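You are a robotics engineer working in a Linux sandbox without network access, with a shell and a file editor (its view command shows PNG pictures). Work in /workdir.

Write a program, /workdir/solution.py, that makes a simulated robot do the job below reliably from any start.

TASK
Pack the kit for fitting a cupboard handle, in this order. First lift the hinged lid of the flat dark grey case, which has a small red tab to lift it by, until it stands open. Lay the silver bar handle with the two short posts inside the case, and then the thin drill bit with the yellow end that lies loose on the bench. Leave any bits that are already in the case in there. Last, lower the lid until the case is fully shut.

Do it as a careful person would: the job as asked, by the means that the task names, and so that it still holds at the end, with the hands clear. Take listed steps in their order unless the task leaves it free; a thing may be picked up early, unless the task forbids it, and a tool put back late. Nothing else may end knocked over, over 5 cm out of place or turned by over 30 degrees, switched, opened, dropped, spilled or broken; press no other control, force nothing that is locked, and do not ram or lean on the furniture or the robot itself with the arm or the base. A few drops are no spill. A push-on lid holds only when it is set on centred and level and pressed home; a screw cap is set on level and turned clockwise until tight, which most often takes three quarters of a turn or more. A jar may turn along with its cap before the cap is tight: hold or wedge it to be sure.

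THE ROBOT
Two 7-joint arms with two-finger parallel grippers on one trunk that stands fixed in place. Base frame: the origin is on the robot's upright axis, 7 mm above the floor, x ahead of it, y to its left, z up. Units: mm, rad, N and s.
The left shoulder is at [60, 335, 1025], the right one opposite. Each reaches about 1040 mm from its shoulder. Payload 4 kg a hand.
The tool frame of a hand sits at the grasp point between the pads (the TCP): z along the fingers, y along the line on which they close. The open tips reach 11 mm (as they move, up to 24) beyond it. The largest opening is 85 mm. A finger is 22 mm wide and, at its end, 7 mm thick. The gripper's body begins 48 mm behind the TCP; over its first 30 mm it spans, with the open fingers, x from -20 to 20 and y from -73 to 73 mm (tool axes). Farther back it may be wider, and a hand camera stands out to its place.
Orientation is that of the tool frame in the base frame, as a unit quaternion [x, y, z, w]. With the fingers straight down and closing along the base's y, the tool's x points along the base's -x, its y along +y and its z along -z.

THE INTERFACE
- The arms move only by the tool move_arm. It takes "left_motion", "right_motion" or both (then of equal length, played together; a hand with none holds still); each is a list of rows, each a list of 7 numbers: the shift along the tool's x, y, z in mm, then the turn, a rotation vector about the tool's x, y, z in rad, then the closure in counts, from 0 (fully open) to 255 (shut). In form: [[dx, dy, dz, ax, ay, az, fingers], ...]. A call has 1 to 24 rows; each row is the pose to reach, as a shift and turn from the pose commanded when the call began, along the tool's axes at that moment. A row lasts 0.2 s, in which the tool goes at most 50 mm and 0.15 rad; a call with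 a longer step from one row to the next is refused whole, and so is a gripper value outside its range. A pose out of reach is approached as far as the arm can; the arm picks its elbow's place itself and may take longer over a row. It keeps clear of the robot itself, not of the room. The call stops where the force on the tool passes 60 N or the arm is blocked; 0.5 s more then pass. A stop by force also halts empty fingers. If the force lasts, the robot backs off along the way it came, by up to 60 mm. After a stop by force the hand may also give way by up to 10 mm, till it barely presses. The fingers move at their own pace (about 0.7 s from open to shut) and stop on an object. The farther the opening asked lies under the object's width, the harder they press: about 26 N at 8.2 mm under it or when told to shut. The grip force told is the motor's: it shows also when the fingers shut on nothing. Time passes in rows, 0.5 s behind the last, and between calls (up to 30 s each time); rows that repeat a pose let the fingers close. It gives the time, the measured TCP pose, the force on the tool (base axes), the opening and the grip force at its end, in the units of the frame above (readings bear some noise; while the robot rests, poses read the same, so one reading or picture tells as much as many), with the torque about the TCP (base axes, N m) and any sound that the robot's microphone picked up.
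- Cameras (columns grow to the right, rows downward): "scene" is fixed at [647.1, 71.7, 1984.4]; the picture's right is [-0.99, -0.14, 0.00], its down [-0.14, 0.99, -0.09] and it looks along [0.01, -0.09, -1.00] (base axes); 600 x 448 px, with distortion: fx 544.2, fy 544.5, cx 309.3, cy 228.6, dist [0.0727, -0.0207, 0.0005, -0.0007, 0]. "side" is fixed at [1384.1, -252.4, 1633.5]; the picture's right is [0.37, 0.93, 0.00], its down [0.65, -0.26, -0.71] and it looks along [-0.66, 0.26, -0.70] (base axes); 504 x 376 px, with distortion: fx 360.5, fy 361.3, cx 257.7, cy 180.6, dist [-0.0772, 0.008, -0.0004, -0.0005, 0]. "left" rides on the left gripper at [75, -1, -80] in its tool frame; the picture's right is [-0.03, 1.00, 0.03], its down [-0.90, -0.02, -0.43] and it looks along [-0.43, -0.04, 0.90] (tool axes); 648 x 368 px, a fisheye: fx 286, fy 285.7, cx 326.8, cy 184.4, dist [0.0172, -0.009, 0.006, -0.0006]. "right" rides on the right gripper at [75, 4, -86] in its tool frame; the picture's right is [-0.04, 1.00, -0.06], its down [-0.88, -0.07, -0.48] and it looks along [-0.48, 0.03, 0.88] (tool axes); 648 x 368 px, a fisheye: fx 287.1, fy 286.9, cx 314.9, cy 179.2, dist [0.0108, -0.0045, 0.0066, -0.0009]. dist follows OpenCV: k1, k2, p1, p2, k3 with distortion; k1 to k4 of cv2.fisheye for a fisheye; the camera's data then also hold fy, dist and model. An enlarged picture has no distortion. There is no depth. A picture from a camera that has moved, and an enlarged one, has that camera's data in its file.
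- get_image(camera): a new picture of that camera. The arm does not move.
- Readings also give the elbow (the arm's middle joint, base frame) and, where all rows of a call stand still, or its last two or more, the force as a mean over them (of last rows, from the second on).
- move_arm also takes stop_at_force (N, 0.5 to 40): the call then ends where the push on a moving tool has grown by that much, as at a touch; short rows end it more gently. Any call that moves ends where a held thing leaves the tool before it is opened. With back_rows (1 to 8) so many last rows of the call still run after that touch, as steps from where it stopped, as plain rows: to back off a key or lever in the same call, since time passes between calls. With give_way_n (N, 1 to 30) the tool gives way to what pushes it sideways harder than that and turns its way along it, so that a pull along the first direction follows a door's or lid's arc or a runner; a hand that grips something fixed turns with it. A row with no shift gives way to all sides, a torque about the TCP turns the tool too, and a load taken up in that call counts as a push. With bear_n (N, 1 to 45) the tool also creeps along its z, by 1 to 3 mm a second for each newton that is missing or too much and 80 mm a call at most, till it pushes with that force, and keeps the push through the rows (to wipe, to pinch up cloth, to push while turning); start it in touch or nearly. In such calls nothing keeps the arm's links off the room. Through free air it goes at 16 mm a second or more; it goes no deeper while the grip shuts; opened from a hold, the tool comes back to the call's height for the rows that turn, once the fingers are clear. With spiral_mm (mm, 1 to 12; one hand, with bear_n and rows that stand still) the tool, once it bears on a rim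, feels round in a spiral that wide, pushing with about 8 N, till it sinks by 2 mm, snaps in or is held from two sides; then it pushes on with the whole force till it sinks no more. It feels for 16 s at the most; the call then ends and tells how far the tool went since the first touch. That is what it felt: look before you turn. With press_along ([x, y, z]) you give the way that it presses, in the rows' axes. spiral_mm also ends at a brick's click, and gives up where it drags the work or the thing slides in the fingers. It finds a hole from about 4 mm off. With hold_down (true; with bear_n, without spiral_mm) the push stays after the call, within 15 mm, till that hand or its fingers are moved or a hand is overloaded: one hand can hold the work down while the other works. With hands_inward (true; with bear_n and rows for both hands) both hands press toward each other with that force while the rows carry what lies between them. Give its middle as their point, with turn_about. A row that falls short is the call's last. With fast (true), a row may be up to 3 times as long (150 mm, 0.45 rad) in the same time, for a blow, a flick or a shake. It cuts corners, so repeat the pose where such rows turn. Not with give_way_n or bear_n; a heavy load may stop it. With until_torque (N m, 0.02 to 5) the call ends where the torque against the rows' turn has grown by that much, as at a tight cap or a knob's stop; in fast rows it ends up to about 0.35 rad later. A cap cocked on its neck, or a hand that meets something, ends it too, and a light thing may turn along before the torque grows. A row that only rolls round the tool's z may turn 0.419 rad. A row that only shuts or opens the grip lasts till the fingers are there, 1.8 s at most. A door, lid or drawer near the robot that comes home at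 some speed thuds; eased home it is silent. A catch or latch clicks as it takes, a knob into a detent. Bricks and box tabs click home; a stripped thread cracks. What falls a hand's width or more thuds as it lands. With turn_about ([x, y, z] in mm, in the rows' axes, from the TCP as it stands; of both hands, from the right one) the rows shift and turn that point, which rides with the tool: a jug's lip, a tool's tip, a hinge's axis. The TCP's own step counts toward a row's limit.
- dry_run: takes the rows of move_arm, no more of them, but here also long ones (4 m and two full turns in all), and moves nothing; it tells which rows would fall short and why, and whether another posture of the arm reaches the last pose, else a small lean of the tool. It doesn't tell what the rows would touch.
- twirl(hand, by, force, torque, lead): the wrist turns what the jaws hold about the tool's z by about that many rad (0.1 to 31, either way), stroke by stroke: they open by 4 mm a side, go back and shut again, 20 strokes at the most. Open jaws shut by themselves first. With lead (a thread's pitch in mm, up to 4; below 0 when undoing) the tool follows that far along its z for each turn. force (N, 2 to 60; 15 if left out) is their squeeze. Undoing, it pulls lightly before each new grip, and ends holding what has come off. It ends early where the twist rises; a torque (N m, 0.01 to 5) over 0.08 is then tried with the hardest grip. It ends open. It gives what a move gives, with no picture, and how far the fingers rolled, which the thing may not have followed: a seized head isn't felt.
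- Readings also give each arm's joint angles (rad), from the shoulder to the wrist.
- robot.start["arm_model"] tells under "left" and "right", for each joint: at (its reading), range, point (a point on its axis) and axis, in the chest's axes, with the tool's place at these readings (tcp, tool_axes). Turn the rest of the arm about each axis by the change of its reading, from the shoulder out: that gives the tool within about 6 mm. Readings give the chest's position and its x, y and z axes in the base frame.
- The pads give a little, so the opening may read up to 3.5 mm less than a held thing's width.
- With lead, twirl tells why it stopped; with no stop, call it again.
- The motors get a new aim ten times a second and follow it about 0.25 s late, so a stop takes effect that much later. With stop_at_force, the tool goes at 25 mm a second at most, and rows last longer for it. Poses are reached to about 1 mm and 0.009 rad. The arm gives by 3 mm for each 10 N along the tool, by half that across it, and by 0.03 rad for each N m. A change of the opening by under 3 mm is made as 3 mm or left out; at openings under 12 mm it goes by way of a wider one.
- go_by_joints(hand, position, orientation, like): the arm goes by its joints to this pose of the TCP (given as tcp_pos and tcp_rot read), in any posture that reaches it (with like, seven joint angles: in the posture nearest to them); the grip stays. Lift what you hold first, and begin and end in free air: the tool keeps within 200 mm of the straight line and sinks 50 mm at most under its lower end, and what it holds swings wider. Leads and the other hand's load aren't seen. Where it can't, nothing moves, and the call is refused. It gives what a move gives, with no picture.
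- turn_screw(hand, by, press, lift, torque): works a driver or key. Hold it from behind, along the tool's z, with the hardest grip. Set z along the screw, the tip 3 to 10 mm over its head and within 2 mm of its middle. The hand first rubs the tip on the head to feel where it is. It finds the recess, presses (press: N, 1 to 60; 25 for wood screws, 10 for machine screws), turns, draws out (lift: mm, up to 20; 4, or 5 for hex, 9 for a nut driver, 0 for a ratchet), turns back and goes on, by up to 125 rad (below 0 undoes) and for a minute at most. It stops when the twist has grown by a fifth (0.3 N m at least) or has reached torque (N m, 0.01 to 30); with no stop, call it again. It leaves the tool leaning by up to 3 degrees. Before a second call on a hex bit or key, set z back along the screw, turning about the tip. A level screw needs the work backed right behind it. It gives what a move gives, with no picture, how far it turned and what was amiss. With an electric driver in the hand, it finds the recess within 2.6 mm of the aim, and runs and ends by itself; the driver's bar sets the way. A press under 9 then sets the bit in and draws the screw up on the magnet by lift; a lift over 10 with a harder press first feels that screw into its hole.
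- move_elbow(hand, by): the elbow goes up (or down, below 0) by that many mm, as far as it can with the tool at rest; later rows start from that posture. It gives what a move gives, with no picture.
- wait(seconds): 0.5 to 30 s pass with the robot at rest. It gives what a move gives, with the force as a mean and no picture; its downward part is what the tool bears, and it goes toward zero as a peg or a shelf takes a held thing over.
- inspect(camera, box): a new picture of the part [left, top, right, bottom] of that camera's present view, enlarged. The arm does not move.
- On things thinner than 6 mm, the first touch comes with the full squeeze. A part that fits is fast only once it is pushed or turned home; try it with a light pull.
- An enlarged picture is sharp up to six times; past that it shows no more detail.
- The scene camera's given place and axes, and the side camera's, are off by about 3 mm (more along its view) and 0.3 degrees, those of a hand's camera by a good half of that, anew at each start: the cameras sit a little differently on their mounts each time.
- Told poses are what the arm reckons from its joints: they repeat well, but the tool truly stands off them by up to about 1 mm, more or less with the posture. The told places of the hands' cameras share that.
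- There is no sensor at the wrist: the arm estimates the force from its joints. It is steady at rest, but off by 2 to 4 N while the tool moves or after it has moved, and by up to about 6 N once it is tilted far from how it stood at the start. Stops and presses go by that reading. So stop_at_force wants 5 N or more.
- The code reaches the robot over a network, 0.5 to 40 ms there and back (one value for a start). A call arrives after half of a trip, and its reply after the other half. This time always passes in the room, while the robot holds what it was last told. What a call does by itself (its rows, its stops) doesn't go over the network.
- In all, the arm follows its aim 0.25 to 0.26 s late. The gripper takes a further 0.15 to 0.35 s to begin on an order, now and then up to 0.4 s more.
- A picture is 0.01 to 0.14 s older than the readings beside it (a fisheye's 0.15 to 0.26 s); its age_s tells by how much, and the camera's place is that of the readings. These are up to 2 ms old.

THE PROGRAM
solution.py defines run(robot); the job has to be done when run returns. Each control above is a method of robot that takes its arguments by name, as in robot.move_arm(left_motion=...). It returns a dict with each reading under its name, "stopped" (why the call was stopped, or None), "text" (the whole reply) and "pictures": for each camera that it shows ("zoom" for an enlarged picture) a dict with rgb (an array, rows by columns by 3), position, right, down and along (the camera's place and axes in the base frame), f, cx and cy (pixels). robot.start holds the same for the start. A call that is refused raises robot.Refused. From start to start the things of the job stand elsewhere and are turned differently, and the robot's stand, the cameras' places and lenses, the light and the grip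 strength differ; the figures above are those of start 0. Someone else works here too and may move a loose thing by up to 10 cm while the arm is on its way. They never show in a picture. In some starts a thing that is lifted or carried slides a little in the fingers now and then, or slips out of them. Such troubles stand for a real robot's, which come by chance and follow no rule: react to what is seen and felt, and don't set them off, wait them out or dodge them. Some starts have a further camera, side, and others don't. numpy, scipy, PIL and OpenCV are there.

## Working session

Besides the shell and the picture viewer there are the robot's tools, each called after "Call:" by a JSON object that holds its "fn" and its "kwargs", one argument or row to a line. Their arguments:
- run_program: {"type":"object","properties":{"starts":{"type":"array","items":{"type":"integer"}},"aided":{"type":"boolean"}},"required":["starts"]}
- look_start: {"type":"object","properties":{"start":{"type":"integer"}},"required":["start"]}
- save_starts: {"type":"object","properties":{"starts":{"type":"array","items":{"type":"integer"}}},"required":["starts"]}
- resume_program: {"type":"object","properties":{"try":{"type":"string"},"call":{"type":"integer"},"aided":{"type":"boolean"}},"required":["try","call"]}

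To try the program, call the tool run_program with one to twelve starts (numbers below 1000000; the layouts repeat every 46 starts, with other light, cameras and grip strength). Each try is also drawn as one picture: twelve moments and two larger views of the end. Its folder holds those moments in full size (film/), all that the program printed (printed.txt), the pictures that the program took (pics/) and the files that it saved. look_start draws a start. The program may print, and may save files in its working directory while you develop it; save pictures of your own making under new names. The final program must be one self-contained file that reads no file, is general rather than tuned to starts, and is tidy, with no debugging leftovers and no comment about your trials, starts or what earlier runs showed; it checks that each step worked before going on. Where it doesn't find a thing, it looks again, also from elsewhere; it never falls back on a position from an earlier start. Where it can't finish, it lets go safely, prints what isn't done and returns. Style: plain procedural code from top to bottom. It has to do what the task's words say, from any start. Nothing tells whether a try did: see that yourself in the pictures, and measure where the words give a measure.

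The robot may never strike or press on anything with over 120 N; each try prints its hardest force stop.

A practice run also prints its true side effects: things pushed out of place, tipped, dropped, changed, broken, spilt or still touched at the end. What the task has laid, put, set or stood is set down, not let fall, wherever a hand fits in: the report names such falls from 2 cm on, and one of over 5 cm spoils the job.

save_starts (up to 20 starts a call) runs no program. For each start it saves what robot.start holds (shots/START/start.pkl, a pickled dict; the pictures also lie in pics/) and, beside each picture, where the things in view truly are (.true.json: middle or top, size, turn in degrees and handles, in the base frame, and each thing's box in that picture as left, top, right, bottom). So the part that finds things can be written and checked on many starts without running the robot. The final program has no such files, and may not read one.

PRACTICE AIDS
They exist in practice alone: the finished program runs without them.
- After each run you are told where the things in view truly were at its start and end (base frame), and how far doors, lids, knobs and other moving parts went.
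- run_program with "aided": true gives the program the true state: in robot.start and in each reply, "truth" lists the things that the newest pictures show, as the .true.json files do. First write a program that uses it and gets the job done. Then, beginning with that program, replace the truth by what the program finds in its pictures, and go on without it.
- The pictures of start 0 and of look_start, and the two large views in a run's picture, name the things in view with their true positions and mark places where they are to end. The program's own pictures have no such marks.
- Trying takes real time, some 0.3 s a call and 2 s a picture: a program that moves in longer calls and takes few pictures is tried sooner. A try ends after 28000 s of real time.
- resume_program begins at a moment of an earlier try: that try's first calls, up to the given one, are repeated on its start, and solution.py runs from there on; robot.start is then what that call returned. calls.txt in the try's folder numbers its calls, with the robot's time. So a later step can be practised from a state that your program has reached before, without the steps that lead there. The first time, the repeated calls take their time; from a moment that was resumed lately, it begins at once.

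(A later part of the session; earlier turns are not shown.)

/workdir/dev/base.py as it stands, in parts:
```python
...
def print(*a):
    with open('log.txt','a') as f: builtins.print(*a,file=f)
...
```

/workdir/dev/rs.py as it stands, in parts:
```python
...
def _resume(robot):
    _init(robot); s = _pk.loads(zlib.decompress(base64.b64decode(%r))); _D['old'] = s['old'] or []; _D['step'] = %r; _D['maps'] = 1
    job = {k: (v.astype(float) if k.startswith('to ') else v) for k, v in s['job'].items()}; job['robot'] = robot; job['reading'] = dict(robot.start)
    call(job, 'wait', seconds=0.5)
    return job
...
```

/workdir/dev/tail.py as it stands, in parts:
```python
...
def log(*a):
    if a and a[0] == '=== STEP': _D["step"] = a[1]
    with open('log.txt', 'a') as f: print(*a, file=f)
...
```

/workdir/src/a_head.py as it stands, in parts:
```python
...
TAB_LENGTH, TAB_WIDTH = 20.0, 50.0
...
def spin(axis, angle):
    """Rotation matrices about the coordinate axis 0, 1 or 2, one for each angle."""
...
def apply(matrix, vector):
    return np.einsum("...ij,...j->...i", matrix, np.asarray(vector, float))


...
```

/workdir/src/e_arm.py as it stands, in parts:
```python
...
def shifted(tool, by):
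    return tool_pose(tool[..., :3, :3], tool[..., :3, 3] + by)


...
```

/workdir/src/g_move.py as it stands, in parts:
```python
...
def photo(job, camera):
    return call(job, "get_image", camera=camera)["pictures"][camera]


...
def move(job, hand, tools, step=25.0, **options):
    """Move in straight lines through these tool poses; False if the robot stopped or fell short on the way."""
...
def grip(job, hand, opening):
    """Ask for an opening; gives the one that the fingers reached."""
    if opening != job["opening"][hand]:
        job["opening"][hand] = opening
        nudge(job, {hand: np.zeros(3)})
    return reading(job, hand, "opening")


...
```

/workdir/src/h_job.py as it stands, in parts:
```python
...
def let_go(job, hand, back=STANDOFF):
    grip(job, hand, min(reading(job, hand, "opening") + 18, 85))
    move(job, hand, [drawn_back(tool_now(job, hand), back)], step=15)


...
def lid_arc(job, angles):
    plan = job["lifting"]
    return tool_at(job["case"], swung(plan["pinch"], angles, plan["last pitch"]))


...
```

```bash
cd /workdir; cat src/h_job.py
```

```text
# ---------------------------------------------------------------- looking for things

def bearing_of(hand, point):
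    return np.arctan2(point[1] - SHOULDER[hand][1], point[0] - SHOULDER[hand][0])


def widen_sector(job, hand, point):
    job["sector"][hand] = max(job["sector"].get(hand, -np.pi), OUTWARD[hand] * bearing_of(hand, point))


def note_places(job):
    """Bring up to date what follows from the places of the things."""
    job["to kit"] = kit_distance(job)
    for hand in HANDS:
        for pose in (job["case"], *job["kit"].values()):
            widen_sector(job, hand, pose)


def look_for_case(job):
    """Look where the case stands and how far its lid is open, with one camera after the other, the arms out of the way."""
    heights, yaws, lids = np.arange(700, 1001, 50), np.radians(np.arange(0, 360, 5)), [0]
    if "case" in job:
        heights, yaws = job["case"][2:3], job["case"][3] + np.radians(np.arange(-75, 76, 5))
        lids = [0, 90, 99] if job["lid"] else [0]
    for hand in HANDS:
        park(job, hand)
    for camera in (*job["fixed cameras"], *HANDS):
        picture = photo(job, camera)
        found = [entry for lid in np.radians(lids) for entry in search_case(picture, heights, yaws, lid)]
        if found:
            _, job["case"], job["lid"] = max(found, key=lambda entry: entry[0])
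            return True
    return False


def check_case(job, hand):
    """Measure the shut case with this hand's camera; False if it isn't about where it was taken to be."""
    picture, before = photo(job, hand), job["case"]
    case = fit_case([picture], before, 0.0, (8, 4, 1.5))
    log('match', case_match(picture, case))
    in_view = case_match(picture, case).min() > 0.2
    if in_view:
        job["case"] = case
    else:
        look_for_case(job)
    note_places(job)
    return in_view and pose_distance(case, before) < 25


def see_lid(job, picture):
    """Measure the raised lid's angle in this picture, or else from afar; False unless it is seen standing."""
    angle = measure_lid(picture, job["case"])
    log('lid seen', round(np.degrees(angle)), case_match(picture, job["case"], angle)[1])
    if case_match(picture, job["case"], angle)[1] < 0.6:
        return look_for_case(job) and job["lid"] > 0
    job["lid"] = angle
    return True


def see_thing(job, picture, name, near, radius, least_match):
    """Note where a loose thing lies, if this picture shows it near the point and outside the case."""
    found = match_thing(job, picture, name, np.r_[near[:2], job["case"][2]], radius)
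    log('see', name, [(round(float(m), 2), p * [1, 1, 1, 57.3]) for m, p in found[:2]])
    poses = [pose for match, pose in found if match > least_match and not lies_inside(job["case"], name, pose)]
    if not poses:
        return False
    job["kit"][name] = poses[0]
    note_places(job)
    return True


def look_for_thing(job, name):
    """Look over the bench with the fixed cameras, and failing that with a hand's camera from place to place."""
    for hand in HANDS:
        park(job, hand)
    for camera in job["fixed cameras"]:
        picture = photo(job, camera)
        for _, guess in match_thing(job, picture, name, job["case"], 700):
            if see_thing(job, close_up(job, camera, picture, guess[:3]), name, guess, 30, 0.6):
                return True
    for point in job["case"][:3] + combinations([0, -200, 200], [0, -250, 250, -500, 500], [0]):
        plan = read_map(job["to edge"], point) > 0 and plan_view(job, point, 220, np.pi / 2)
        if plan and reach_out(job, plan["hand"], plan["tool"], 85):
            if see_thing(job, photo(job, plan["hand"]), name, point, 250, 0.68):
                return True
    return False


def survey(job):
    """Find the case, the free part of the bench and the two things to pack."""
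    hand_views = [job["reading"]["pictures"][hand] for hand in HANDS]
    for hand in HANDS:
        job["rest"][hand] = bearing_of(hand, reading(job, hand, "tcp_pos"))
        widen_sector(job, hand, reading(job, hand, "tcp_pos"))
    if not look_for_case(job):
        return False
    pictures = [photo(job, camera) for camera in job["fixed cameras"]] + hand_views
    job["case"] = fit_case(pictures, job["case"], 0.0, (10, 5, 2.5), free_height=True)
    top, bare = bare_bench(pictures, job["case"])
    bench = map_points(job["case"][2])[top]
    for hand in HANDS:
        widen_sector(job, hand, bench[np.linalg.norm(bench - SHOULDER[hand], axis=1).argmin()])
    job["to edge"] = ndimage.distance_transform_edt(ndimage.binary_dilation(top, iterations=5)) * CELL
    job["to clutter"] = ndimage.distance_transform_edt(~top | bare) * CELL
    note_places(job)
    if not all(look_for_thing(job, name) for name in THINGS):
        return False
    job["to clutter"] = ndimage.distance_transform_edt(~top | bare | (job["to kit"] < 30)) * CELL
    for hand in HANDS:
        job["rest"][hand] = np.median([0, job["rest"][hand], OUTWARD[hand] * job["sector"][hand]])
    return True


def look_into_case(job):
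    """Look down into the open case and note where it stands and what it holds; False if it isn't found open."""
    for _ in range(3):
        plan = plan_view(job, job["case"][:3], 170, job["case"][3] + np.pi / 2)
        if plan and reach_out(job, plan["hand"], plan["tool"], 85):
            picture = photo(job, plan["hand"])
            case = fit_case([picture], job["case"], LID_OPEN, (10, 5, 1.5))
            log('match', case_match(picture, case, LID_OPEN))
            if case_match(picture, case, LID_OPEN)[0] > 0.5:
                job["case"], job["contents"] = case, case_contents(picture, case)
                return True
        if not (look_for_case(job) and job["lid"]):
            break
    return False


def feel_height(job):
    """Touch the lid, which tells the height of the bench."""
    for _ in range(3):
        plan = plan_press(job, to_base(job["case"], [[0, 0, CASE_TOP]]))
        if not plan:
            return False
        hand, tool = plan["hand"], plan["tools"][0]
        reach_out(job, hand, drawn_back(tool, STANDOFF), 0)
        over = touch_down(job, hand, tool, 20, 20)
        move(job, hand, [drawn_back(tool, STANDOFF)])
        if over is not None:
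            for pose in (job["case"], *job["kit"].values()):
                pose[2] += over
            return True
        grip(job, hand, 85)
        check_case(job, hand)
    return False


# ---------------------------------------------------------------- moving the case

def let_go(job, hand, back=STANDOFF):
    grip(job, hand, min(reading(job, hand, "opening") + 18, 85))
    move(job, hand, [drawn_back(tool_now(job, hand), back)], step=15)


def pinch_tab(job, hand, tool, outward, clearance):
    """Put the fingers down beside the tab, draw them up against the lid's edge and shut them."""
    grip(job, hand, 62)
    beside, against = (shifted(tool, by * outward) for by in (clearance, -3))
    move(job, hand, [drawn_back(beside, 28)])
    arrived = move(job, hand, [drawn_back(beside, -3), drawn_back(against, -3), tool], step=4, stop_at_force=12)
    if arrived and abs(grip(job, hand, 0) - TAB_WIDTH) < 7:
        return True
    grip(job, hand, 62)
    let_go(job, hand)
    return False


def take_shut_tab(job, hand, pinch):
    """Take the tab of the shut case, which gives way a little and so comes to stand square to the fingers."""
    reach_out(job, hand, drawn_back(tool_at(job["case"], pinch), STANDOFF), 85)
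    if not check_case(job, hand):
        return False
    job.setdefault("home", job["case"].copy())
    front = apply(spin(2, job["case"][3]), [1, 0, 0])
    job["case"][:3] -= 2 * front
    return pinch_tab(job, hand, tool_at(job["case"], pinch), front, 7)


def slide_case(job, plan):
    """Slide the shut case over the bench by its tab."""
    hand, way = plan["hand"], plan["way"]
    if not take_shut_tab(job, hand, plan["pinch"]):
        return False
    error = job["case"] - way[0]
    way = way + np.outer(np.linspace(1, 0, len(way)), np.r_[error[:3], wrap(error[3])])
    way[:, 2] = job["case"][2]
    arrived = move(job, hand, tool_at(way, plan["pinch"]), step=12)
    held = tool_now(job, hand) @ np.linalg.inv(plan["pinch"])
    job["case"] = np.r_[held[:2, 3], way[0, 2], np.arctan2(held[1, 0], held[0, 0])]
    let_go(job, hand)
    return arrived


def draw_along(job, plan):
    """Set the shut fingertips on a thing and draw it over the bench."""
    hand, tools = plan["hand"], plan["tools"]
    reach_out(job, hand, drawn_back(tools[0], STANDOFF), 0)
    over = touch_down(job, hand, tools[0], 12, 9)
    if over is not None:
        move(job, hand, [tool_now(job, hand), *shifted(tools[1:], over * UP)], step=8, bear_n=12)
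    tool = tool_now(job, hand)
    move(job, hand, [shifted(tool, 20 * UP), drawn_back(tool, STANDOFF + 10)], step=15)
    grip(job, hand, 85)
    return over is not None


def bring_case_near(job):
    """Slide the case to where both hands can work on it, unless they can as it stands; gives the plan for the lid."""
    for _ in range(6):
        plan = plan_work_place(job)
        if plan:
            job["stops"].append(job["case"].copy())
            lifting = ("way" not in plan or slide_case(job, plan)) and plan_lid(job, job["case"])
            if lifting:
                return lifting
            continue
        plan = plan_draw(job, "case")
        if not plan:
            return None
        job.setdefault("home", job["case"].copy())
        if draw_along(job, plan):
            job["case"] = plan["goal"]
        check_case(job, plan["hand"])
    return None


def put_case_back(job):
    """Return the shut case to where it stood: by its tab as far as that reaches, then with the fingertips."""
    for _ in range(6):
        hand = next(iter(job["out"]), None)
        if hand:
            grip(job, hand, 85)
            check_case(job, hand)
        case, home = job["case"], job["home"]
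        if pose_distance(case, home) < 22:
            return True
        goals = [goal for goal in (home, *job["stops"]) if pose_distance(goal, home) < pose_distance(case, home) - 20]
        plan = next(filter(None, (plan_way(job, case, goal) for goal in goals)), None)
        if plan:
            slide_case(job, plan)
            continue
        ahead = unit(home[:3] - case[:3])
        plan = cheapest([plan_press(job, np.linspace(case[:3], home[:3] + 8 * ahead, 12) + by * ahead + CASE_TOP * UP)
                         for by in (15, 25)])
        if not plan:
            return False
        if draw_along(job, plan):
            job["case"] = np.r_[home[:3], case[3]]
    return False


# ---------------------------------------------------------------- the lid

def release_catch(job, hand):
    """Lift the pinched tab while the other hand's fingertips hold the front wall down by friction."""
    helper = OTHER[hand]
    front = apply(spin(2, job["case"][3]), [1, 0, 0])
    rest = {h: (reading(job, h, "tcp_pos"), reading(job, h, "force")) for h in HANDS}
    spent = {h: np.zeros(3) for h in HANDS}
    released = False
    for _ in range(40):
        moved = {h: reading(job, h, "tcp_pos") - rest[h][0] for h in HANDS}
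        lift = (rest[hand][1] - reading(job, hand, "force"))[2]
        push = (reading(job, helper, "force") - rest[helper][1]) @ front
        log('lift %.1f push %.1f' % (lift, push), moved[hand], moved[helper], reading(job, helper, "force") - rest[helper][1])
        released = moved[hand][2] > 13 and lift < 6 and push > 10
        if released or moved[hand][2] > 26 or lift > 45 or (spent[hand] - moved[hand])[2] > 14 + lift / 2:
            break
        pull = np.clip(0.5 * (np.clip(9 + lift, 18, 45) - push), -2, 5)
        shifts = {hand: 0.9 * pull * front + (2.5 if push > 12 else 0) * UP,
                  helper: np.clip(-0.8 * (moved[helper] + 5 * front), -6, 6) - 0.4 * pull * front}
        if not nudge(job, shifts):
            return False
        spent = {h: spent[h] + shifts[h] for h in HANDS}
    nudge(job, {hand: 18 * released * UP - spent[hand], helper: -spent[helper]}, 6)
    return released


def lid_arc(job, angles):
    plan = job["lifting"]
    return tool_at(job["case"], swung(plan["pinch"], angles, plan["last pitch"]))


def unlatch_lid(job):
    """Undo the catch with the other hand's help, once the tab is pinched."""
    plan = job["lifting"]
    hand, helper = plan["hand"], OTHER[plan["hand"]]
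    near, far = (tool_at(job["case"], shifted(plan["brace"], [by, 0, 0])) for by in (5, 50))
    nudge(job, {hand: 5 * UP})
    reach_out(job, helper, shifted(far, 40 * UP), 0, alone=False)
    move(job, helper, [far], step=15)
    released = move(job, helper, [near], step=5, stop_at_force=12) and release_catch(job, hand)
    move(job, helper, [far, shifted(far, 40 * UP)], step=12)
    park(job, helper)
    return released


def swing_lid(job, first, last):
    """Lead the pinched tab from one angle to another and let it go; False if it left the fingers on the way."""
    hand = job["lifting"]["hand"]
    grip(job, hand, TAB_WIDTH - 5)
    arrived = move(job, hand, lid_arc(job, np.linspace(first, last, int(abs(last - first) / 0.03) + 2)[1:]))
    let_go(job, hand, 45)
    job["lid"] = LID_OPEN
    if not arrived:
        call(job, "wait", seconds=20)
    return arrived


def take_standing_tab(job):
    plan, tool = job["lifting"], lid_arc(job, job["lid"])
    reach_out(job, plan["hand"], drawn_back(tool, 45), 62)
    outward = apply(spin(2, job["case"][3]) @ spin(1, plan["last pitch"]), [1, 0, 0])
    return pinch_tab(job, plan["hand"], shifted(tool, -3 * outward), outward, 14)


def raise_lid(job):
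    """Swing the unlatched lid up until it leans back and stands by itself."""
    swing_lid(job, np.radians(6), LID_OPEN)
    for least in np.radians([94, 92, 88]):
        picture = photo(job, job["lifting"]["hand"])
        if not see_lid(job, picture):
            return False
        if job["lid"] > least and look_into_case(job) and see_lid(job, picture) and job["lid"] > least:
            return True
        if job["lid"] and take_standing_tab(job):
            swing_lid(job, job["lid"], LID_OPEN)
    return see_lid(job, photo(job, job["lifting"]["hand"])) and look_into_case(job)


def open_lid(job):
    """Open the lid; where the catch holds twice, go on from a place at which the arm can lift harder."""
    for _ in range(4):
        plan = job["lifting"] = bring_case_near(job)
        if not plan:
            return False
        for _ in range(2):
            if not take_shut_tab(job, plan["hand"], plan["pinch"]):
                break
            if unlatch_lid(job):
                if raise_lid(job) or job["lid"] and look_into_case(job):
                    return True
                break
            let_go(job, plan["hand"])
        else:
            job["catch force"] *= 1.4
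        if job["lid"]:
            return False
    return False


def lower_lid(job):
    """Lead the standing lid down by its tab until it rests on its catch."""
    hand = job["lifting"]["hand"]
    for _ in range(4):
        reach_out(job, hand, drawn_back(lid_arc(job, job["lid"]), 45), 62)
        if not see_lid(job, photo(job, hand)) and not job["lid"]:
            return True
        if not take_standing_tab(job):
            look_into_case(job)
        elif swing_lid(job, job["lid"], np.radians(2.5)):
            job["lid"] = 0.0
        if not job["lid"]:
            return True
    return False


def press_lid(job):
    """Press the lowered lid home, as near its front edge as the arms reach, until it clicks or feels flush."""
    plans = (plan_press(job, to_base(job["case"], [[x, 0, CASE_TOP]])) for x in (CASE_FRONT - 18, 30, 0))
    plan = next(filter(None, plans), None)
    if not plan:
        return False
    hand, tool = plan["hand"], plan["tools"][0]
    if not reach_out(job, hand, drawn_back(tool, STANDOFF), 0):
        return False
    over = touch_down(job, hand, tool, 20, 10)
    clicked = False
    for force in (20, 32, 45):
        if clicked or over is None or over < 1.5:
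            break
        move(job, hand, [tool_now(job, hand)] * 6, bear_n=force)
        clicked = "click" in job["reading"]["text"]
        log('pressed', over, tool_now(job, hand)[2, 3] - tool[2, 3])
        move(job, hand, [shifted(tool, 30 * UP)], step=10)
        over = touch_down(job, hand, tool, 14, 10)
    log('flush', over)
    move(job, hand, [shifted(tool, 20 * UP), drawn_back(tool, STANDOFF + 20)], step=15)
    return over is not None and (clicked or over < 3.2)


# ---------------------------------------------------------------- packing

def take_thing(job, name, hand, tool):
    """Come down astride a thing and shut the fingers; False unless they then hold something of its width."""
    width = THINGS[name]["width"]
    grip(job, hand, width + 24)
    touch_down(job, hand, tool, 40, -1)
    return tool_distance(tool_now(job, hand), tool) < 9 and width - 5 < grip(job, hand, 0) < width + 8


def carry_into_case(job, name, plan):
    """Take a thing and set it down in the case; it goes back to the bench if it doesn't come down far enough."""
    hand, width = plan["hand"], THINGS[name]["width"]
    tool, way = tool_at(job["kit"][name], plan["grasp"]), tool_at(plan["way"], plan["grasp"])
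    way[0] = shifted(tool, CARRY_HEIGHT * UP)
    down = shifted(way[-1], (CASE_FLOOR - CARRY_HEIGHT) * UP)
    taken = take_thing(job, name, hand, tool)
    if taken and move(job, hand, way[:1], step=12) and move(job, hand, way[1:]):
        touch_down(job, hand, down, CARRY_HEIGHT - CASE_FLOOR, 3)
        log('laid', tool_now(job, hand)[2, 3] - down[2, 3], tool_distance(tool_now(job, hand), down), reading(job, hand, "force"))
    held = taken and reading(job, hand, "opening") > width - 5
    laid = held and tool_distance(tool_now(job, hand), down) < min(width - 1 + 3 * len(job["blocked spots"]), 18)
    if held and not laid:
        job["blocked spots"].append(plan["spot"])
        move(job, hand, way[tool_distance(way, tool_now(job, hand)).argmin()::-1], step=15)
        touch_down(job, hand, tool, 25, 3)
    grip(job, hand, max(reading(job, hand, "opening"), width) + 8)
    left_at = tool_now(job, hand) @ np.linalg.inv(plan["grasp"])
    job["kit"][name] = np.r_[left_at[:2, 3], job["case"][2], np.arctan2(left_at[1, 0], left_at[0, 0])]
    move(job, hand, [drawn_back(tool_now(job, hand), STANDOFF)], step=12)
    grip(job, hand, 85)
    return laid


def pack(job, name):
    """Bring a thing into the case, drawing it nearer first if need be."""
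    job["blocked spots"] = []
    held_before = ndimage.grey_dilation(job["contents"], 5)
    seen_from_afar = False
    for _ in range(12):
        expected = job["kit"][name]
        transfer = plan_transfer(job, name)
        plan = transfer or plan_draw(job, name)
        if not plan:
            return False
        hand = plan["hand"]
        reach_out(job, hand, drawn_back(tool_at(expected, plan["grasp"]) if transfer else plan["tools"][0], STANDOFF), 85)
        if not (see_thing(job, photo(job, hand), name, expected, 130, 0.5) or seen_from_afar):
            if not look_for_thing(job, name):
                return False
            seen_from_afar = pose_distance(job["kit"][name], expected) < 25
            continue
        seen_from_afar = False
        if pose_distance(job["kit"][name], expected) > 25:
            continue
        if not transfer:
            plan["tools"] = shifted(plan["tools"], (job["kit"][name] - expected)[:3])
            if draw_along(job, plan):
                job["kit"][name] = plan["goal"]
            continue
        laid = carry_into_case(job, name, plan)
        if not laid and see_thing(job, photo(job, hand), name, job["kit"][name], 130, 0.6) and not job["blocked spots"]:
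            continue
        if not look_into_case(job):
            return False
        shows = (job["contents"] - held_before > 0.5).sum() * FINE_CELL**2 > 300
        log('shows', (job["contents"] - held_before > 0.5).sum() * FINE_CELL**2)
        if laid and shows or not look_for_thing(job, name):
            del job["kit"][name]
            note_places(job)
            return laid or shows
    return False


# ---------------------------------------------------------------- the job

def take_steps(job):
    """Take the steps in their order; where one fails, gives what isn't done."""
    if not survey(job):
        return "the case, the handle or the bit wasn't found, so nothing is packed"
    if not (feel_height(job) and open_lid(job)):
        return "the lid isn't open, and nothing is packed"
    if not pack(job, "handle"):
        return "the handle and the bit aren't in the case, and the lid is still open"
    if not pack(job, "bit"):
        return "the bit isn't in the case, and the lid is still open"
    if not lower_lid(job):
        return "the lid is still open"
    if not press_lid(job) and look_for_case(job) and (not job["lid"] or lower_lid(job)):
        press_lid(job)
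    if job["lid"]:
        return "the lid is still open"
    back = put_case_back(job)
    if not press_lid(job):
        return "the lid isn't fully shut"
    return None if back else "the packed case isn't back at its place"


def clear_hands(job):
    """Set down whatever a hand may still hold, and fold both arms away."""
    for hand in HANDS:
        if reading(job, hand, "opening") > job["opening"][hand] + 3:
            touch_down(job, hand, tool_now(job, hand), 0, 250)
            let_go(job, hand)
        park(job, hand)


def run(robot):
    job = {"robot": robot, "reading": dict(robot.start), "opening": dict.fromkeys(HANDS, 85), "out": set(HANDS),
           "fixed cameras": [camera for camera in ("scene", "side") if camera in robot.start["pictures"]],
           "lid": 0.0, "kit": {}, "rest": {}, "sector": {}, "stops": [], "catch force": 22.0}
    try:
        undone = take_steps(job)
    except robot.Refused as refusal:
        undone = f"the kit isn't packed and shut, since the robot refused a move ({refusal})"
    print(f"Not done: {undone}." if undone else "The handle and the bit are in the case, and the lid is shut.")
    clear_hands(job)
```

```bash
cd /workdir; cat dev/tail.py dev/stop.py dev/rs.py dev/build.sh dev/ed.py dev/sm.py dev/lg.sh
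```

```text
# ---- development instrumentation
import pickle as _pk, time as _time
np.set_printoptions(precision=1, suppress=True, linewidth=220)
_D = {"n": 0, "truth": {}, "step": "", "calls": 0}
def log(*a):
    if a and a[0] == '=== STEP': _D["step"] = a[1]
    with open('log.txt', 'a') as f: print(*a, file=f)
def _tcase():
    T = _D["truth"]; C = T.get('bit case'); L = T.get('bit case lid')
    if not C or not L: return None
    c = np.array(C['top']) if 'top' in C else np.array(C['centre']) - [0, 0, 14]; f = c - np.array(L['pivot']); y0 = np.arctan2(f[1], f[0]); y = np.radians(C['yaw'] + 90)
    if abs(wrap(y - y0)) > 1.5: y = wrap(y + np.pi)
    return np.array([c[0], c[1], c[2] - 4, y])
def _tthing(name, things=None):
    things = things or _D["all"]
    if name == 'handle':
        t = [t for t in things if t['name'] == 'bar handle']
        if not t: return None
        t = t[0]; p = np.array([*t['centre'][:2], t['foot_top_z'][0], np.radians(t['yaw'])]); p[:3] = to_base(p, [0, -(t['size'][1] - t['size'][2]) / 2, 0]); return p
    t = [t for t in things if t['name'] == 'drill bit']
    if not t: return None
    c = _tcase()
    t = [t for t in t if all(np.linalg.norm(to_own(c, np.array(t['centre']))[:2] - o) > 6 for o in _D.get('old', []))]
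    if not t: return None
    if _D['step'] == 'open': _D['old'] = _D.get('old', []) + [to_own(c, np.array(u['centre']))[:2] for u in t if off_case(c, np.array(u['centre'])) < 0]
    t = max(t, key=lambda t: off_case(c, np.array(t['centre']))); p = np.array([*t['centre'][:2], t['foot_top_z'][0], np.radians(t['yaw'])]); p[:3] = to_base(p, [-43, 0, 0]); return p
def _take(reply):
    if reply.get('truth') and reply.get('pictures'):
        _D["all"] = reply['truth']; _D["truth"].update({t['name']: t for t in reply['truth']})
_call = call
def call(job, control, **a):
    if not _D["calls"]: _D["t0"] = _time.time()
    _D["calls"] += 1
    hs = [a['hand']] if 'hand' in a else [h for h in HANDS if h + '_motion' in a]
    try: r = _call(job, control, **a)
    except job["robot"].Refused as e:
        log('  REFUSED', control, hs, e); raise
    _take(r)
    notes = [l for l in r['text'].split('\n') if l and not l.startswith(('left_', 'right_', 'chest', 'time', 'left joints', 'right joints'))]
    if r.get('pictures'):
        _D["n"] += 1
        for c, p in r['pictures'].items():
            _pk.dump({'picture': p, 'truth': r.get('truth'), 'step': _D["step"], 'camera': c, 'case': job.get('case'), 'kit': dict(job['kit']), 'lid': job['lid'], 'opening': dict(job['opening'])}, open('view%02d.pkl' % _D["n"], 'wb'))
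        T = _D["truth"]; dg = lambda p: None if p is None else (p * [1, 1, 1, 57.3])
        log('  PIC', _D["n"], a['camera'], 'T case', dg(_tcase()), 'lid', T.get('bit case lid', {}).get('now'), 'H', dg(_tthing('handle')), 'B', dg(_tthing('bit')))
        if 'to clutter' in job and _D["step"] != 'survey' and not _D.get('maps'):
            _D['maps'] = 1; _pk.dump({k: (job[k].astype(np.float16) if k.startswith('to') else job[k]) for k in ('to clutter', 'to edge', 'sector', 'rest')}, open('maps.pkl', 'wb'))
    for h in hs:
        extra = {k: v for k, v in a.items() if k in ('stop_at_force', 'bear_n')}
        q = posture_now(job, h)
        if control == 'go_by_joints': extra = {'dq': round(float(abs(reading(job, h, 'joint angles') - a['like']).max()), 2)}
        log('  %d %s %s n%d t%.0f' % (_D["calls"], control[:4], h[0], len(a.get(h + '_motion', [])), r['time_s']), reading(job, h, 'tcp_pos'), 'F', reading(job, h, 'force'), 'w', r[h + '_opening'], r[h + '_finger_force'], 'q', q, extra or '', notes or '')
    return r
def _wrapf(name):
    f = globals()[name]
    def g(job, *a, **k):
        t = _time.time(); r = f(job, *a, **k)
        if name.startswith('plan'):
            log(name, [x for x in a if isinstance(x, str)], r and {k: (round(float(v), 2) if np.ndim(v) == 0 and not isinstance(v, str) else v if isinstance(v, str) else (v[-1] * [1, 1, 1, 57.3] if k == 'way' else v * [1, 1, 1, 57.3] if k in ('goal', 'spot') else np.round(np.reshape(v, (-1, 4, 4))[0, :3, 2], 2).tolist())) for k, v in r.items()}, '%.1fs' % (_time.time() - t))
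        else: log(name, [x for x in a if isinstance(x, str)], '->', r if not isinstance(r, dict) else '', 'case', job['case'] * [1, 1, 1, 57.3] if job.get('case') is not None else None, 'real %.0f' % (_time.time() - _D.get('t0', t)))
        return r
    globals()[name] = g
for _n in ('plan_work_place', 'plan_transfer', 'plan_draw', 'check_case', 'feel_height', 'take_shut_tab', 'take_standing_tab', 'carry_into_case', 'press_lid', 'slide_case', 'release_catch', 'survey', 'draw_along', 'put_case_back', 'look_into_case', 'look_for_case'): _wrapf(_n)
def _step(name, label):
    f = globals()[name]
    def g(job, *a):
        if label != 'raise': log('=== STEP', label or a[0])
        _pk.dump({'calls': _D['calls'], 'old': _D.get('old'), 'job': {k: (v.astype(np.float16) if k.startswith('to ') else v) for k, v in job.items() if k not in ('robot', 'reading')}}, open('state_%s.pkl' % (label or a[0]), 'wb'))
        if _D.get('stop') == (label or a[0]): raise StopIteration
        return f(job, *a)
    globals()[name] = g
for _n, _l in (('survey', 'survey'), ('feel_height', 'feel'), ('open_lid', 'open'), ('pack', ''), ('raise_lid', 'raise'), ('lower_lid', 'shut'), ('put_case_back', 'back')): _step(_n, _l)
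_run = run
def _init(robot):
    _D.clear(); _D.update({"n": 0, "truth": {}, "step": "", "calls": 0, "all": []}); _take(robot.start)
def run(robot):
    _init(robot); _run(robot)
def run(robot):
    _init(robot); _D['stop'] = 'raise'
    try: _run(robot)
    except StopIteration: pass
# rs.py run state tail : builds a solution that resumes from a saved state
import sys,pickle,zlib,base64,os
d=open('/workdir/runs/%s/state_%s.pkl'%(sys.argv[1],sys.argv[2]),'rb').read()
open('/tmp/state.py','w').write('''
import zlib, base64
def _resume(robot):
    _init(robot); s = _pk.loads(zlib.decompress(base64.b64decode(%r))); _D['old'] = s['old'] or []; _D['step'] = %r; _D['maps'] = 1
    job = {k: (v.astype(float) if k.startswith('to ') else v) for k, v in s['job'].items()}; job['robot'] = robot; job['reading'] = dict(robot.start)
    call(job, 'wait', seconds=0.5)
    return job
'''%(base64.b64encode(zlib.compress(d)),sys.argv[2]))
os.system('/workdir/dev/build.sh dev/tail.py /tmp/state.py dev/'+sys.argv[3]); print('call',pickle.loads(d)['calls'])
#!/bin/bash
cd /workdir; cat src/[a-y]_*.py "$@" > solution.py; python3 -c "import ast;ast.parse(open('solution.py').read())"; wc -l solution.py
def sub(f,a,b,n=1):
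    f='/workdir/'+f; s=open(f).read(); assert a in s,(f,a); open(f,'w').write(s.replace(a,b) if n==0 else s.replace(a,b,n))
def cut(f,a,b,new):
    f='/workdir/'+f; s=open(f).read(); i=s.index(a); j=s.index(b,i+1) if b else len(s); open(f,'w').write(s[:i]+new+s[j:])
import sys,re,glob
for d in sys.argv[1:]:
    L=open(d+'/log.txt').read().split('\n'); o=[]; peak=0
    for l in L:
        w=l.split()
        if l.startswith('=== STEP'): o.append('|'+w[2][:3].upper())
        elif l.startswith('lift'): peak=max(peak,float(w[1]))
        elif l.startswith('release_catch'): o.append('rel%s%.0f'%(w[3][0],peak)); peak=0
        elif l.startswith('lid seen'): o.append('lid%s/%s(%.1f)'%(w[2],lid,float(w[3])))
        elif l.startswith('  PIC'): lid=l.split('lid ')[1].split()[0]; o+=['scene'] if w[2]=='scene' and len(o)>1 and o[-1]!='scene' and '|FEE' in o else []
        elif l.startswith('laid'): o.append('laid%.0f'%float(w[1]))
        elif l.startswith('shows'): o.append('sh%.0f'%float(w[1]))
        elif l.startswith('pressed'): o.append('pr%.1f'%float(w[1]))
        elif l.startswith('flush'): o.append('fl'+w[1][:4])
        elif l.startswith('see') and '|FEE' in o: m=re.search(r'\((-?[\d.]+),',l); o.append('s'+(m.group(1) if m else '-'))
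        elif l.startswith('slide_case'): o.append('slide'+w[3][0])
        elif l.startswith('draw_along'): o.append('draw'+w[3][0])
        elif l.startswith('plan') and 'None' in l[:40]: o.append('no'+w[0][5:9])
        elif '-> False' in l or '-> None' in l: o.append('!'+w[0])
        elif 'REFUSED' in l: o.append('ref')
        elif 'held thing left' in l: o.append('SLIP@'+w[0])
        elif 'blocked' in l or 'its limit' in l: o.append('STOP@'+w[0])
        elif 'out of reach' in l: o.append('REACH@'+w[0])
        elif 'thud' in l: o.append('THUD@'+w[0])
        elif l.startswith('NOTE'): o.append(l[5:])
    print(d.split('start')[-1]+':',' '.join(o[2:]),open(d+'/printed.txt').read().strip()[-200:])
#!/bin/bash
# compact log: lg.sh dir [from] [to]
sed -e 's/ q \[[^]]*\]//' -e 's/the force on the tool changed by as much as was asked.*/TOUCH/' -e "s/{'stop_at_force': \([0-9]*\)}/saf\1/" -e 's/  */ /g' -e "s/{'dq': 0.0[0-9]*}//" -e 's/\["stopped in row/[row/' $1/log.txt | sed -n "${2:-1},${3:-9999}p" | cut -c1-${W:-170}
```

```bash
cd /workdir; ls dev/x*.py; cat dev/x1.py 2>/dev/null | head -30; grep -n "lid seen" -B8 runs/025_start24/log.txt | sed -e 's/ q \[[^]]*\]//' | cut -c1-200 | head -60
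```

```text
dev/x1.py
dev/x2.py
def run(robot):
    _D.update({"n": 0, "truth": {}, "step": "", "calls": 0, "all": []})
    job = {"robot": robot, "reading": dict(robot.start), "opening": {'left': 0, 'right': 0}, "out": {'left'}, "lid": 0.0, "kit": {}, "rest": {}, "sector": {}, "trail": []}
    h = 'left'
    def st(tag):
        photo(job, h); log('X', tag, _D['truth']['bar handle'], reading(job, h, 'tcp_pos'), reading(job, h, 'opening'))
    st('touch'); grip(job, h, 20); st('open')
    for i in range(4):
        move(job, h, [drawn_back(tool_now(job, h), 11)], step=12); st('back')
88-  51 go_b l n0 t103 [ 238.6  168.1 1166.6] F [-0.1 -2.6 -1.3] w 0.0 14.9 {'dq': 0.05} 
89-  52 move r n1 t104 [ 471.4 -376.9  923.8] F [-0.9 -0.6 -1.3] w 50.0 20.7  
90-  53 move r n24 t109 [ 461.3 -418.6 1024. ] F [ 0.3 -0.1 -1.6] w 50.0 21.0  
91-  54 move r n24 t115 [ 433.1 -520.9 1082.8] F [-0.3  4.7 11.1] w 50.0 21.0  
92-  55 move r n7 t116 [ 422.9 -559.1 1084.9] F [-0.1  3.9 17.5] w 50.0 20.4  
93-  56 move r n1 t118 [ 422.7 -559.5 1085.1] F [-0.7  1.2 -0.2] w 68.8 0.0  
94-  57 move r n3 t119 [ 415.6 -584.1 1113.1] F [ 0.3  0.5 -1.5] w 68.8 0.0  
95-  PIC 10 right T case [ 440. -499.  850.   74.] lid 85.2 H [ 497.4 -940.5  850.   -36. ] B [ 393.  -759.5  850.   178. ]
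96:lid seen 97 0.9450904
97-  59 go_b r n0 t122 [ 435.1 -429.4 1160.9] F [-1.4 -1.5 -0.3] w 68.8 0.0 {'dq': 0.05} 
98-  60 go_b r n0 t124 [ 458.3 -435.5 1018.5] F [ 0.5 -0.1  1.5] w 68.4 0.1 {'dq': 0.02} 
99-  61 move r n1 t125 [ 458.1 -435.4 1019.6] F [0.8 0.1 1.3] w 85.1 0.0  
100-  PIC 11 right T case [ 440. -499.  850.   74.] lid 85.2 H [ 497.4 -940.5  850.   -36. ] B [ 393.  -759.5  850.   178. ]
101-match [0.9 0. ]
102-look_into_case [] -> True case [ 438.1 -500.2  849.4   74. ] real 329
103:lid seen 84 0.927345
--
108-  67 move r n15 t134 [ 425.  -548.5 1071. ] F [-0.6  1.  -1.5] w 62.3 0.0 {'stop_at_force': 12} 
109-  68 move r n1 t136 [ 424.6 -548.3 1071.2] F [0.5 0.9 0.4] w 49.6 20.4  
110-take_standing_tab [] -> True case [ 438.1 -500.2  849.4   74. ] real 351
111-  69 move r n1 t137 [ 424.6 -548.3 1071.2] F [-0.9  1.6 -1.3] w 49.6 21.1  
112-  70 move r n10 t139 [ 411.4 -596.1 1075.5] F [-0.4 -0.3 -3.2] w 49.6 20.7  
113-  71 move r n1 t140 [ 410.9 -594.7 1075.8] F [-0.5 -0.1 -0.1] w 67.6 0.0  
114-  72 move r n4 t142 [ 403.8 -618.8 1113.1] F [-0.6  0.6 -0.1] w 67.6 0.0  
115-  PIC 12 right T case [ 437. -504.  850.   74.] lid 98.5 H [ 497.4 -940.5  850.   -36. ] B [ 393.  -759.5  850.   178. ]
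116:lid seen 100 0.8686183
117-  74 go_b r n0 t143 [ 392.2 -603.8 1177.1] F [ 0.2  0.1 -0.5] w 67.6 0.1 {'dq': 0.0} 
118-  75 go_b r n0 t146 [ 450.7 -472.5 1019.6] F [ 0.  -0.6 -1.3] w 67.6 0.1 {'dq': 0.02} 
119-  76 move r n1 t147 [ 450.7 -472.6 1019.8] F [-0.3 -0.5 -1.4] w 85.1 0.0  
120-  PIC 13 right T case [ 437. -504.  850.   74.] lid 98.5 H [ 497.4 -940.5  850.   -36. ] B [ 393.  -759.5  850.   178. ]
121-match [0.9 0. ]
122-look_into_case [] -> True case [ 434.7 -505.6  849.4   73.7] real 380
123:lid seen 98 0.91540074
```

```bash
cd /workdir; cat > dev/lag.py <<'E'
import sys,re,numpy as np
for d in sys.argv[1:]:
    L=open(d+'/log.txt').read().split('\n'); T=None; last=None
    for i,l in enumerate(L):
        if l.startswith('  PIC') and 'T case [' in l: T=np.array(l.split('T case [')[1].split(']')[0].split(),float); lid=l.split('lid ')[1].split()[0]
        if l.startswith('take_shut_tab'): C=np.array(l.split('case [')[1].split(']')[0].split(),float)
        if l.startswith('lift'): last=l
        if l.startswith('release_catch'):
            v=[np.array(x.split(),float) for x in re.findall(r'\[([^]]*)\]',last)]; f=np.array([np.cos(C[3]/57.3),np.sin(C[3]/57.3),0])
            off=v[0]@f-v[1]@f-5; push=last.split()[3]
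        if l.startswith('lid seen'):
            Fz=[x.split('F [')[1].split(']')[0].split()[2] for x in L[i-6:i-3] if 'F [' in x]
            print(d.split('/')[-1],'off %.1f'%off,'push',push,'slid %.0f'%((T-C)[:3]@f),'dz %.1f'%(C[2]-T[2]),'lid',lid,'Fz',Fz, 'grip', L[i-4].split(' w ')[1].split()[1]); break
E
python3 dev/lag.py runs/023_* runs/024_* runs/025_*
```

```text
023_start1 off -0.8 push 19.0 slid -7 dz -0.3 lid 97.2 Fz ['0.2', '2.5', '11.8'] grip 16.5
023_start10 off -0.3 push 18.0 slid -6 dz -0.1 lid 97.0 Fz ['-1.2', '4.2', '14.'] grip 23.7
023_start11 off -0.2 push 17.5 slid -7 dz -0.8 lid 94.1 Fz ['1.7', '5.7', '20.1'] grip 20.0
023_start12 off 0.9 push 17.8 slid -4 dz -0.2 lid 97.1 Fz ['-1.9', '3.5', '12.1'] grip 20.6
023_start13 off 1.4 push 17.6 slid -3 dz -2.9 lid 98.5 Fz ['-2.9', '1.8', '12.9'] grip 23.2
023_start2 off -2.4 push 17.4 slid -10 dz 0.3 lid 94.4 Fz ['-0.4', '2.', '17.2'] grip 22.4
023_start24 off 4.1 push 14.6 slid -28 dz -0.6 lid 88.8 Fz ['-1.3', '1.1', '19.7'] grip 20.8
023_start3 off -0.4 push 17.3 slid -5 dz -0.6 lid 98.6 Fz ['1.', '4.7', '12.4'] grip 19.6
023_start4 off -3.3 push 18.3 slid -9 dz 0.1 lid 94.7 Fz ['-2.6', '1.7', '15.8'] grip 18.8
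023_start5 off -3.1 push 17.8 slid -8 dz 0.1 lid 94.5 Fz ['4.4', '6.3', '18.7'] grip 26.7
023_start7 off -0.6 push 18.4 slid -8 dz -0.2 lid 97.1 Fz ['-0.5', '5.1', '15.1'] grip 25.6
023_start8 off -0.9 push 18.2 slid -8 dz 0.8 lid 96.8 Fz ['-0.6', '0.4', '16.6'] grip 26.0
024_start11 off 1.0 push 17.5 slid -101 dz -0.6 lid 2.5 Fz ['1.7', '1.9', '7.4'] grip 19.6
024_start13 off 2.7 push 19.0 slid -113 dz -2.8 lid 2.6 Fz ['-2.', '1.6', '5.1'] grip 24.1
024_start14 off 1.8 push 17.2 slid -108 dz -0.9 lid 2.6 Fz ['0.6', '-1.2', '5.3'] grip 24.8
024_start15 off 1.9 push 18.9 slid -114 dz 0.2 lid 2.5 Fz ['-2.6', '-0.3', '4.5'] grip 37.2
024_start16 off 2.1 push 17.8 slid -43 dz 0.2 lid 84.3 Fz ['-0.8', '3.8', '13.7'] grip 22.2
024_start18 off 2.8 push 16.7 slid -136 dz 0.4 lid 2.6 Fz ['-2.6', '0.4', '2.7'] grip 21.3
024_start24 off 1.3 push 16.7 slid -108 dz -0.4 lid 2.6 Fz ['-1.', '0.5', '5.2'] grip 20.5
024_start5 off -2.6 push 18.1 slid -109 dz 0.0 lid 2.6 Fz ['2.4', '4.3', '8.5'] grip 27.1
025_start13 off -0.9 push 17.4 slid -15 dz -2.7 lid 92.3 Fz ['-1.3', '5.8', '13.6'] grip 24.2
025_start14 off 1.4 push 19.1 slid -12 dz -0.7 lid 94.2 Fz ['-1.', '9.2', '12.7'] grip 25.7
025_start15 off 0.6 push 19.4 slid -15 dz 0.4 lid 92.2 Fz ['-1.5', '6.', '10.9'] grip 36.4
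025_start18 off 0.3 push 17.7 slid -18 dz 0.6 lid 92.5 Fz ['-0.7', '10.', '16.4'] grip 21.4
025_start19 off 1.2 push 17.9 slid -9 dz -1.6 lid 96.4 Fz ['-1.8', '7.2', '9.5'] grip 20.9
025_start20 off 0.6 push 19.3 slid -7 dz -0.3 lid 97.1 Fz ['-0.8', '7.4', '12.'] grip 22.0
025_start21 off 0.6 push 18.5 slid -17 dz 0.4 lid 92.6 Fz ['-2.1', '7.4', '11.7'] grip 26.9
025_start22 off 0.3 push 17.2 slid -8 dz -0.4 lid 95.8 Fz ['0.7', '5.6', '10.5'] grip 26.8
025_start23 off 1.8 push 18.1 slid -21 dz 0.7 lid 91.0 Fz ['0.5', '11.3', '18.'] grip 23.6
025_start24 off 4.5 push 14.7 slid -36 dz -0.6 lid 85.2 Fz ['-1.6', '11.1', '17.5'] grip 20.4
025_start25 off 0.9 push 18.1 slid -6 dz -0.8 lid 96.9 Fz ['-0.1', '7.8', '8.5'] grip 23.8
025_start26 off -1.6 push 16.2 slid -22 dz 0.4 lid 90.0 Fz ['1.3', '9.8', '15.9'] grip 16.7
```

```bash
cd /workdir/dev; cat > x1.py <<'E'
def _sw(job, extra, steep):
    global LID_STEEP
    LID_STEEP = np.radians(steep)
    hand = job["lifting"]["hand"]
    grip(job, hand, TAB_WIDTH - 5)
    for a, b in ((6, 40), (40, 70), (70, 85), (85, 100)):
        angles = np.radians(np.linspace(a, b, int((b - a) / 1.7) + 2)[1:])
        tools = lid_arc(job, angles)
        out = apply(spin(2, job["case"][3]) @ spin(1, -angles), [1, 0, 0])
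        move(job, hand, shifted(tools, extra * np.minimum(angles / 0.5, 1)[:, None] * out))
        photo(job, hand)
    let_go(job, hand, 45); photo(job, hand)
def run(robot):
    job = _resume(robot); photo(job, job["lifting"]["hand"]); log('C', job['case'] * [1, 1, 1, 57.3])
    _sw(job, EXTRA, STEEP)
E
cat > mk.sh <<'E'
#!/bin/bash
# mk.sh run state tail "python lines"
cd /workdir/dev; (cat $3; echo -e "$4") > xx.py; python3 rs.py $1 $2 xx.py
E
chmod +x mk.sh; ./mk.sh 027_start24 raise x1.py "EXTRA=5; STEEP=100"
```

```text
1558 solution.py
call 51
```

Call:
{"fn": "resume_program", "kwargs": {
  "try": "027_start24",
  "call": 51,
  "aided": true
}}

```text
start 24: the program ran to its end; ended at 122 s after 14 calls; force stops 0; side effects: bit case was pushed out of place; picture: runs/028_start24/film.png
truly, at the start (base frame, mm): bit case lid middle [663.0, -699.0, 890.0], turned to -0.0 degrees (shut 0.0, open 100.0); bar handle middle [505.0, -930.0, 856.0], turned -36.0 degrees; bit case top [664.0, -699.0, 854.0], turned -110.0 degrees; drill bit middle [350.0, -758.0, 858.0], turned 178.0 degrees; spray can middle [411.0, 369.0, 1300.0], turned -49.0 degrees; sealant cartridge middle [466.0, 291.0, 907.0], turned -49.0 degrees
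truly, at the end (base frame, mm): bit case lid middle [424.0, -553.0, 976.0], turned to 100.0 degrees (shut 0.0, open 100.0); bar handle middle [505.0, -930.0, 856.0], turned -36.0 degrees; bit case top [447.0, -465.0, 854.0], turned 165.0 degrees; drill bit middle [350.0, -758.0, 858.0], turned 178.0 degrees; drill bit middle [424.0, -512.0, 861.0], turned 165.0 degrees; drill bit middle [452.0, -484.0, 861.0], turned 165.0 degrees; bit case middle [447.0, -465.0, 868.0], turned 165.0 degrees; drill bit middle [441.0, -445.0, 861.0], turned 165.0 degrees; spray can middle [411.0, 369.0, 1300.0], turned -49.0 degrees; screw box middle [511.0, 310.0, 1237.0], turned -52.0 degrees; oak stain tin middle [336.0, 479.0, 1250.0], turned -52.0 degrees; sealant cartridge middle [466.0, 291.0, 907.0], turned -49.0 degrees; sealant cartridge middle [391.0, 378.0, 907.0], turned -52.0 degrees; screw box middle [261.0, 601.0, 1230.0], turned -52.0 degrees
truly, parts that move: bit case lid turns from 0 (shut) to 100 (open) degrees: -0 at the start, -0 to 100 on the way, 100 at the end
```

```bash
cd /workdir; W=110 dev/lg.sh $(ls -dt runs/* | head -1); dev/mk.sh 027_start20 raise x1.py "EXTRA=5; STEEP=100"
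```

```text
 PIC 1 right T case [ 447. -469. 850. 75.] lid 7.0 H [ 497.4 -940.5 850. -36. ] B [ 393. -759.5 850. 178. ]
C [ 446.5 -466.7 849.6 75.5]
 3 move r n1 t105 [ 469.7 -379.2 923.6] F [-0.1 -1. 0.6] w 50.0 20.7 
 4 move r n21 t110 [ 461.8 -408. 1014.7] F [ 0. 1.3 -2.7] w 50.0 20.4 
 PIC 2 right T case [ 447. -463. 850. 75.] lid 39.1 H [ 497.4 -940.5 850. -36. ] B [ 393. -759.5 850. 178. ]
 6 move r n18 t114 [ 443.8 -476.6 1070.1] F [0. 2.7 2.9] w 50.0 20.0 
 PIC 3 right T case [ 447. -464. 850. 75.] lid 69.2 H [ 497.4 -940.5 850. -36. ] B [ 393. -759.5 850. 178. ]
 8 move r n9 t116 [ 432.6 -519.5 1082.1] F [-1.6 3.1 7.8] w 50.0 20.0 
 PIC 4 right T case [ 447. -464. 850. 75.] lid 84.6 H [ 497.4 -940.5 850. -36. ] B [ 393. -759.5 850. 178. ]
 10 move r n9 t119 [ 421. -563.5 1082.2] F [-2.7 1.6 8.7] w 50.0 19.9 
 PIC 5 right T case [ 447. -464. 850. 75.] lid 100.0 H [ 497.4 -940.5 850. -36. ] B [ 393. -759.5 850. 178. ]
 12 move r n1 t120 [ 420.9 -563.7 1082.2] F [-0.7 0.6 1.5] w 68.0 0.1 
 13 move r n3 t122 [ 416.2 -587. 1114. ] F [-2.3 0.9 -0.7] w 68.0 0.0 
 PIC 6 right T case [ 447. -465. 850. 75.] lid 100.0 H [ 497.4 -940.5 850. -36. ] B [ 393. -759.5 850. 178. ]
1558 solution.py
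call 52
```

Call:
{"fn": "resume_program", "kwargs": {
  "try": "027_start20",
  "call": 52,
  "aided": true
}}

```text
start 20: the program ran to its end; ended at 130 s after 14 calls; force stops 0; side effects: bit case was pushed out of place; picture: runs/029_start20/film.png
truly, at the start (base frame, mm): bit case lid middle [600.0, 361.0, 891.0], turned to -0.0 degrees (shut 0.0, open 100.0); bar handle middle [625.0, -137.0, 857.0], turned 17.0 degrees; bit case top [599.0, 361.0, 855.0], turned 100.0 degrees; drill bit middle [540.0, 64.0, 859.0], turned 89.0 degrees; bit case middle [599.0, 361.0, 869.0], turned 100.0 degrees
truly, at the end (base frame, mm): bit case lid middle [562.0, 362.0, 977.0], turned to 97.1 degrees (shut 0.0, open 100.0); bar handle middle [625.0, -137.0, 857.0], turned 17.0 degrees; bit case top [552.0, 275.0, 855.0], turned -7.0 degrees; drill bit middle [540.0, 64.0, 859.0], turned 89.0 degrees; drill bit middle [568.0, 326.0, 862.0], turned -7.0 degrees; drill bit middle [544.0, 293.0, 862.0], turned -7.0 degrees; bit case middle [552.0, 275.0, 869.0], turned -7.0 degrees; drill bit middle [560.0, 257.0, 862.0], turned -7.0 degrees; try square middle [825.0, 546.0, 856.0], turned 20.0 degrees
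truly, parts that move: bit case lid turns from 0 (shut) to 100 (open) degrees: -0 at the start, -0 to 97.1 on the way, 97.1 at the end
```

```bash
cd /workdir; W=110 dev/lg.sh $(ls -dt runs/* | head -1)
```

```text
 PIC 1 left T case [551. 270. 851. -96.] lid 6.9 H [ 629.1 -150.4 851. 17. ] B [539.2 21. 851. 89. ]
C [550.4 270. 850.7 -96.6]
 3 move l n1 t113 [540.7 180.8 926.1] F [-0.6 -0.1 1.3] w 50.1 24.0 
 4 move l n21 t118 [ 543.7 209.2 1015.3] F [-1.6 -1. -0.5] w 50.1 24.1 
 PIC 2 left T case [550. 266. 851. -97.] lid 37.7 H [ 629.1 -150.4 851. 17. ] B [539.2 21. 851. 89. ]
 6 move l n18 t122 [ 550.6 280.2 1072. ] F [-1.3 -3. 2.8] w 50.1 23.5 
 PIC 3 left T case [550. 270. 851. -97.] lid 67.1 H [ 629.1 -150.4 851. 17. ] B [539.2 21. 851. 89. ]
 8 move l n9 t124 [ 557.6 323.3 1084.2] F [ 1.2 -4.9 7.7] w 50.1 24.3 
 PIC 4 left T case [552. 275. 851. -97.] lid 80.6 H [ 629.1 -150.4 851. 17. ] B [539.2 21. 851. 89. ]
 10 move l n9 t127 [ 563. 370.5 1086.5] F [ 3. -2.6 16.3] w 50.1 24.1 
 PIC 5 left T case [552. 275. 851. -97.] lid 96.5 H [ 629.1 -150.4 851. 17. ] B [539.2 21. 851. 89. ]
 12 move l n1 t129 [ 563. 372.4 1086.3] F [-2.5 -1.4 0.1] w 68.8 0.1 
 13 move l n4 t130 [ 563.5 393.9 1114.5] F [-3.2 -1.2 -0.9] w 68.8 0.0 
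 PIC 6 left T case [552. 275. 851. -97.] lid 97.1 H [ 629.1 -150.4 851. 17. ] B [539.2 21. 851. 89. ]
```

```bash
cd /workdir; dev/mk.sh 027_start20 raise x1.py "EXTRA=8; STEEP=100"
```

```text
1558 solution.py
call 52
```

Call:
{"fn": "resume_program", "kwargs": {
  "try": "027_start20",
  "call": 52,
  "aided": true
}}

```text
start 20: the program ran to its end; ended at 130 s after 14 calls; force stops 0; side effects: bit case was pushed out of place; picture: runs/030_start20/film.png
truly, at the start (base frame, mm): bit case lid middle [600.0, 361.0, 891.0], turned to -0.0 degrees (shut 0.0, open 100.0); bar handle middle [625.0, -137.0, 857.0], turned 17.0 degrees; bit case top [599.0, 361.0, 855.0], turned 100.0 degrees; drill bit middle [540.0, 64.0, 859.0], turned 89.0 degrees; bit case middle [599.0, 361.0, 869.0], turned 100.0 degrees
truly, at the end (base frame, mm): bit case lid middle [560.0, 356.0, 977.0], turned to 100.0 degrees (shut 0.0, open 100.0); bar handle middle [625.0, -137.0, 857.0], turned 17.0 degrees; bit case top [550.0, 265.0, 855.0], turned -6.0 degrees; drill bit middle [540.0, 64.0, 859.0], turned 89.0 degrees; drill bit middle [566.0, 316.0, 862.0], turned -6.0 degrees; drill bit middle [542.0, 284.0, 862.0], turned -6.0 degrees; bit case middle [550.0, 265.0, 869.0], turned -6.0 degrees; drill bit middle [559.0, 247.0, 862.0], turned -6.0 degrees; try square middle [825.0, 546.0, 856.0], turned 20.0 degrees
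truly, parts that move: bit case lid turns from 0 (shut) to 100 (open) degrees: -0 at the start, -0 to 100 on the way, 100 at the end
```

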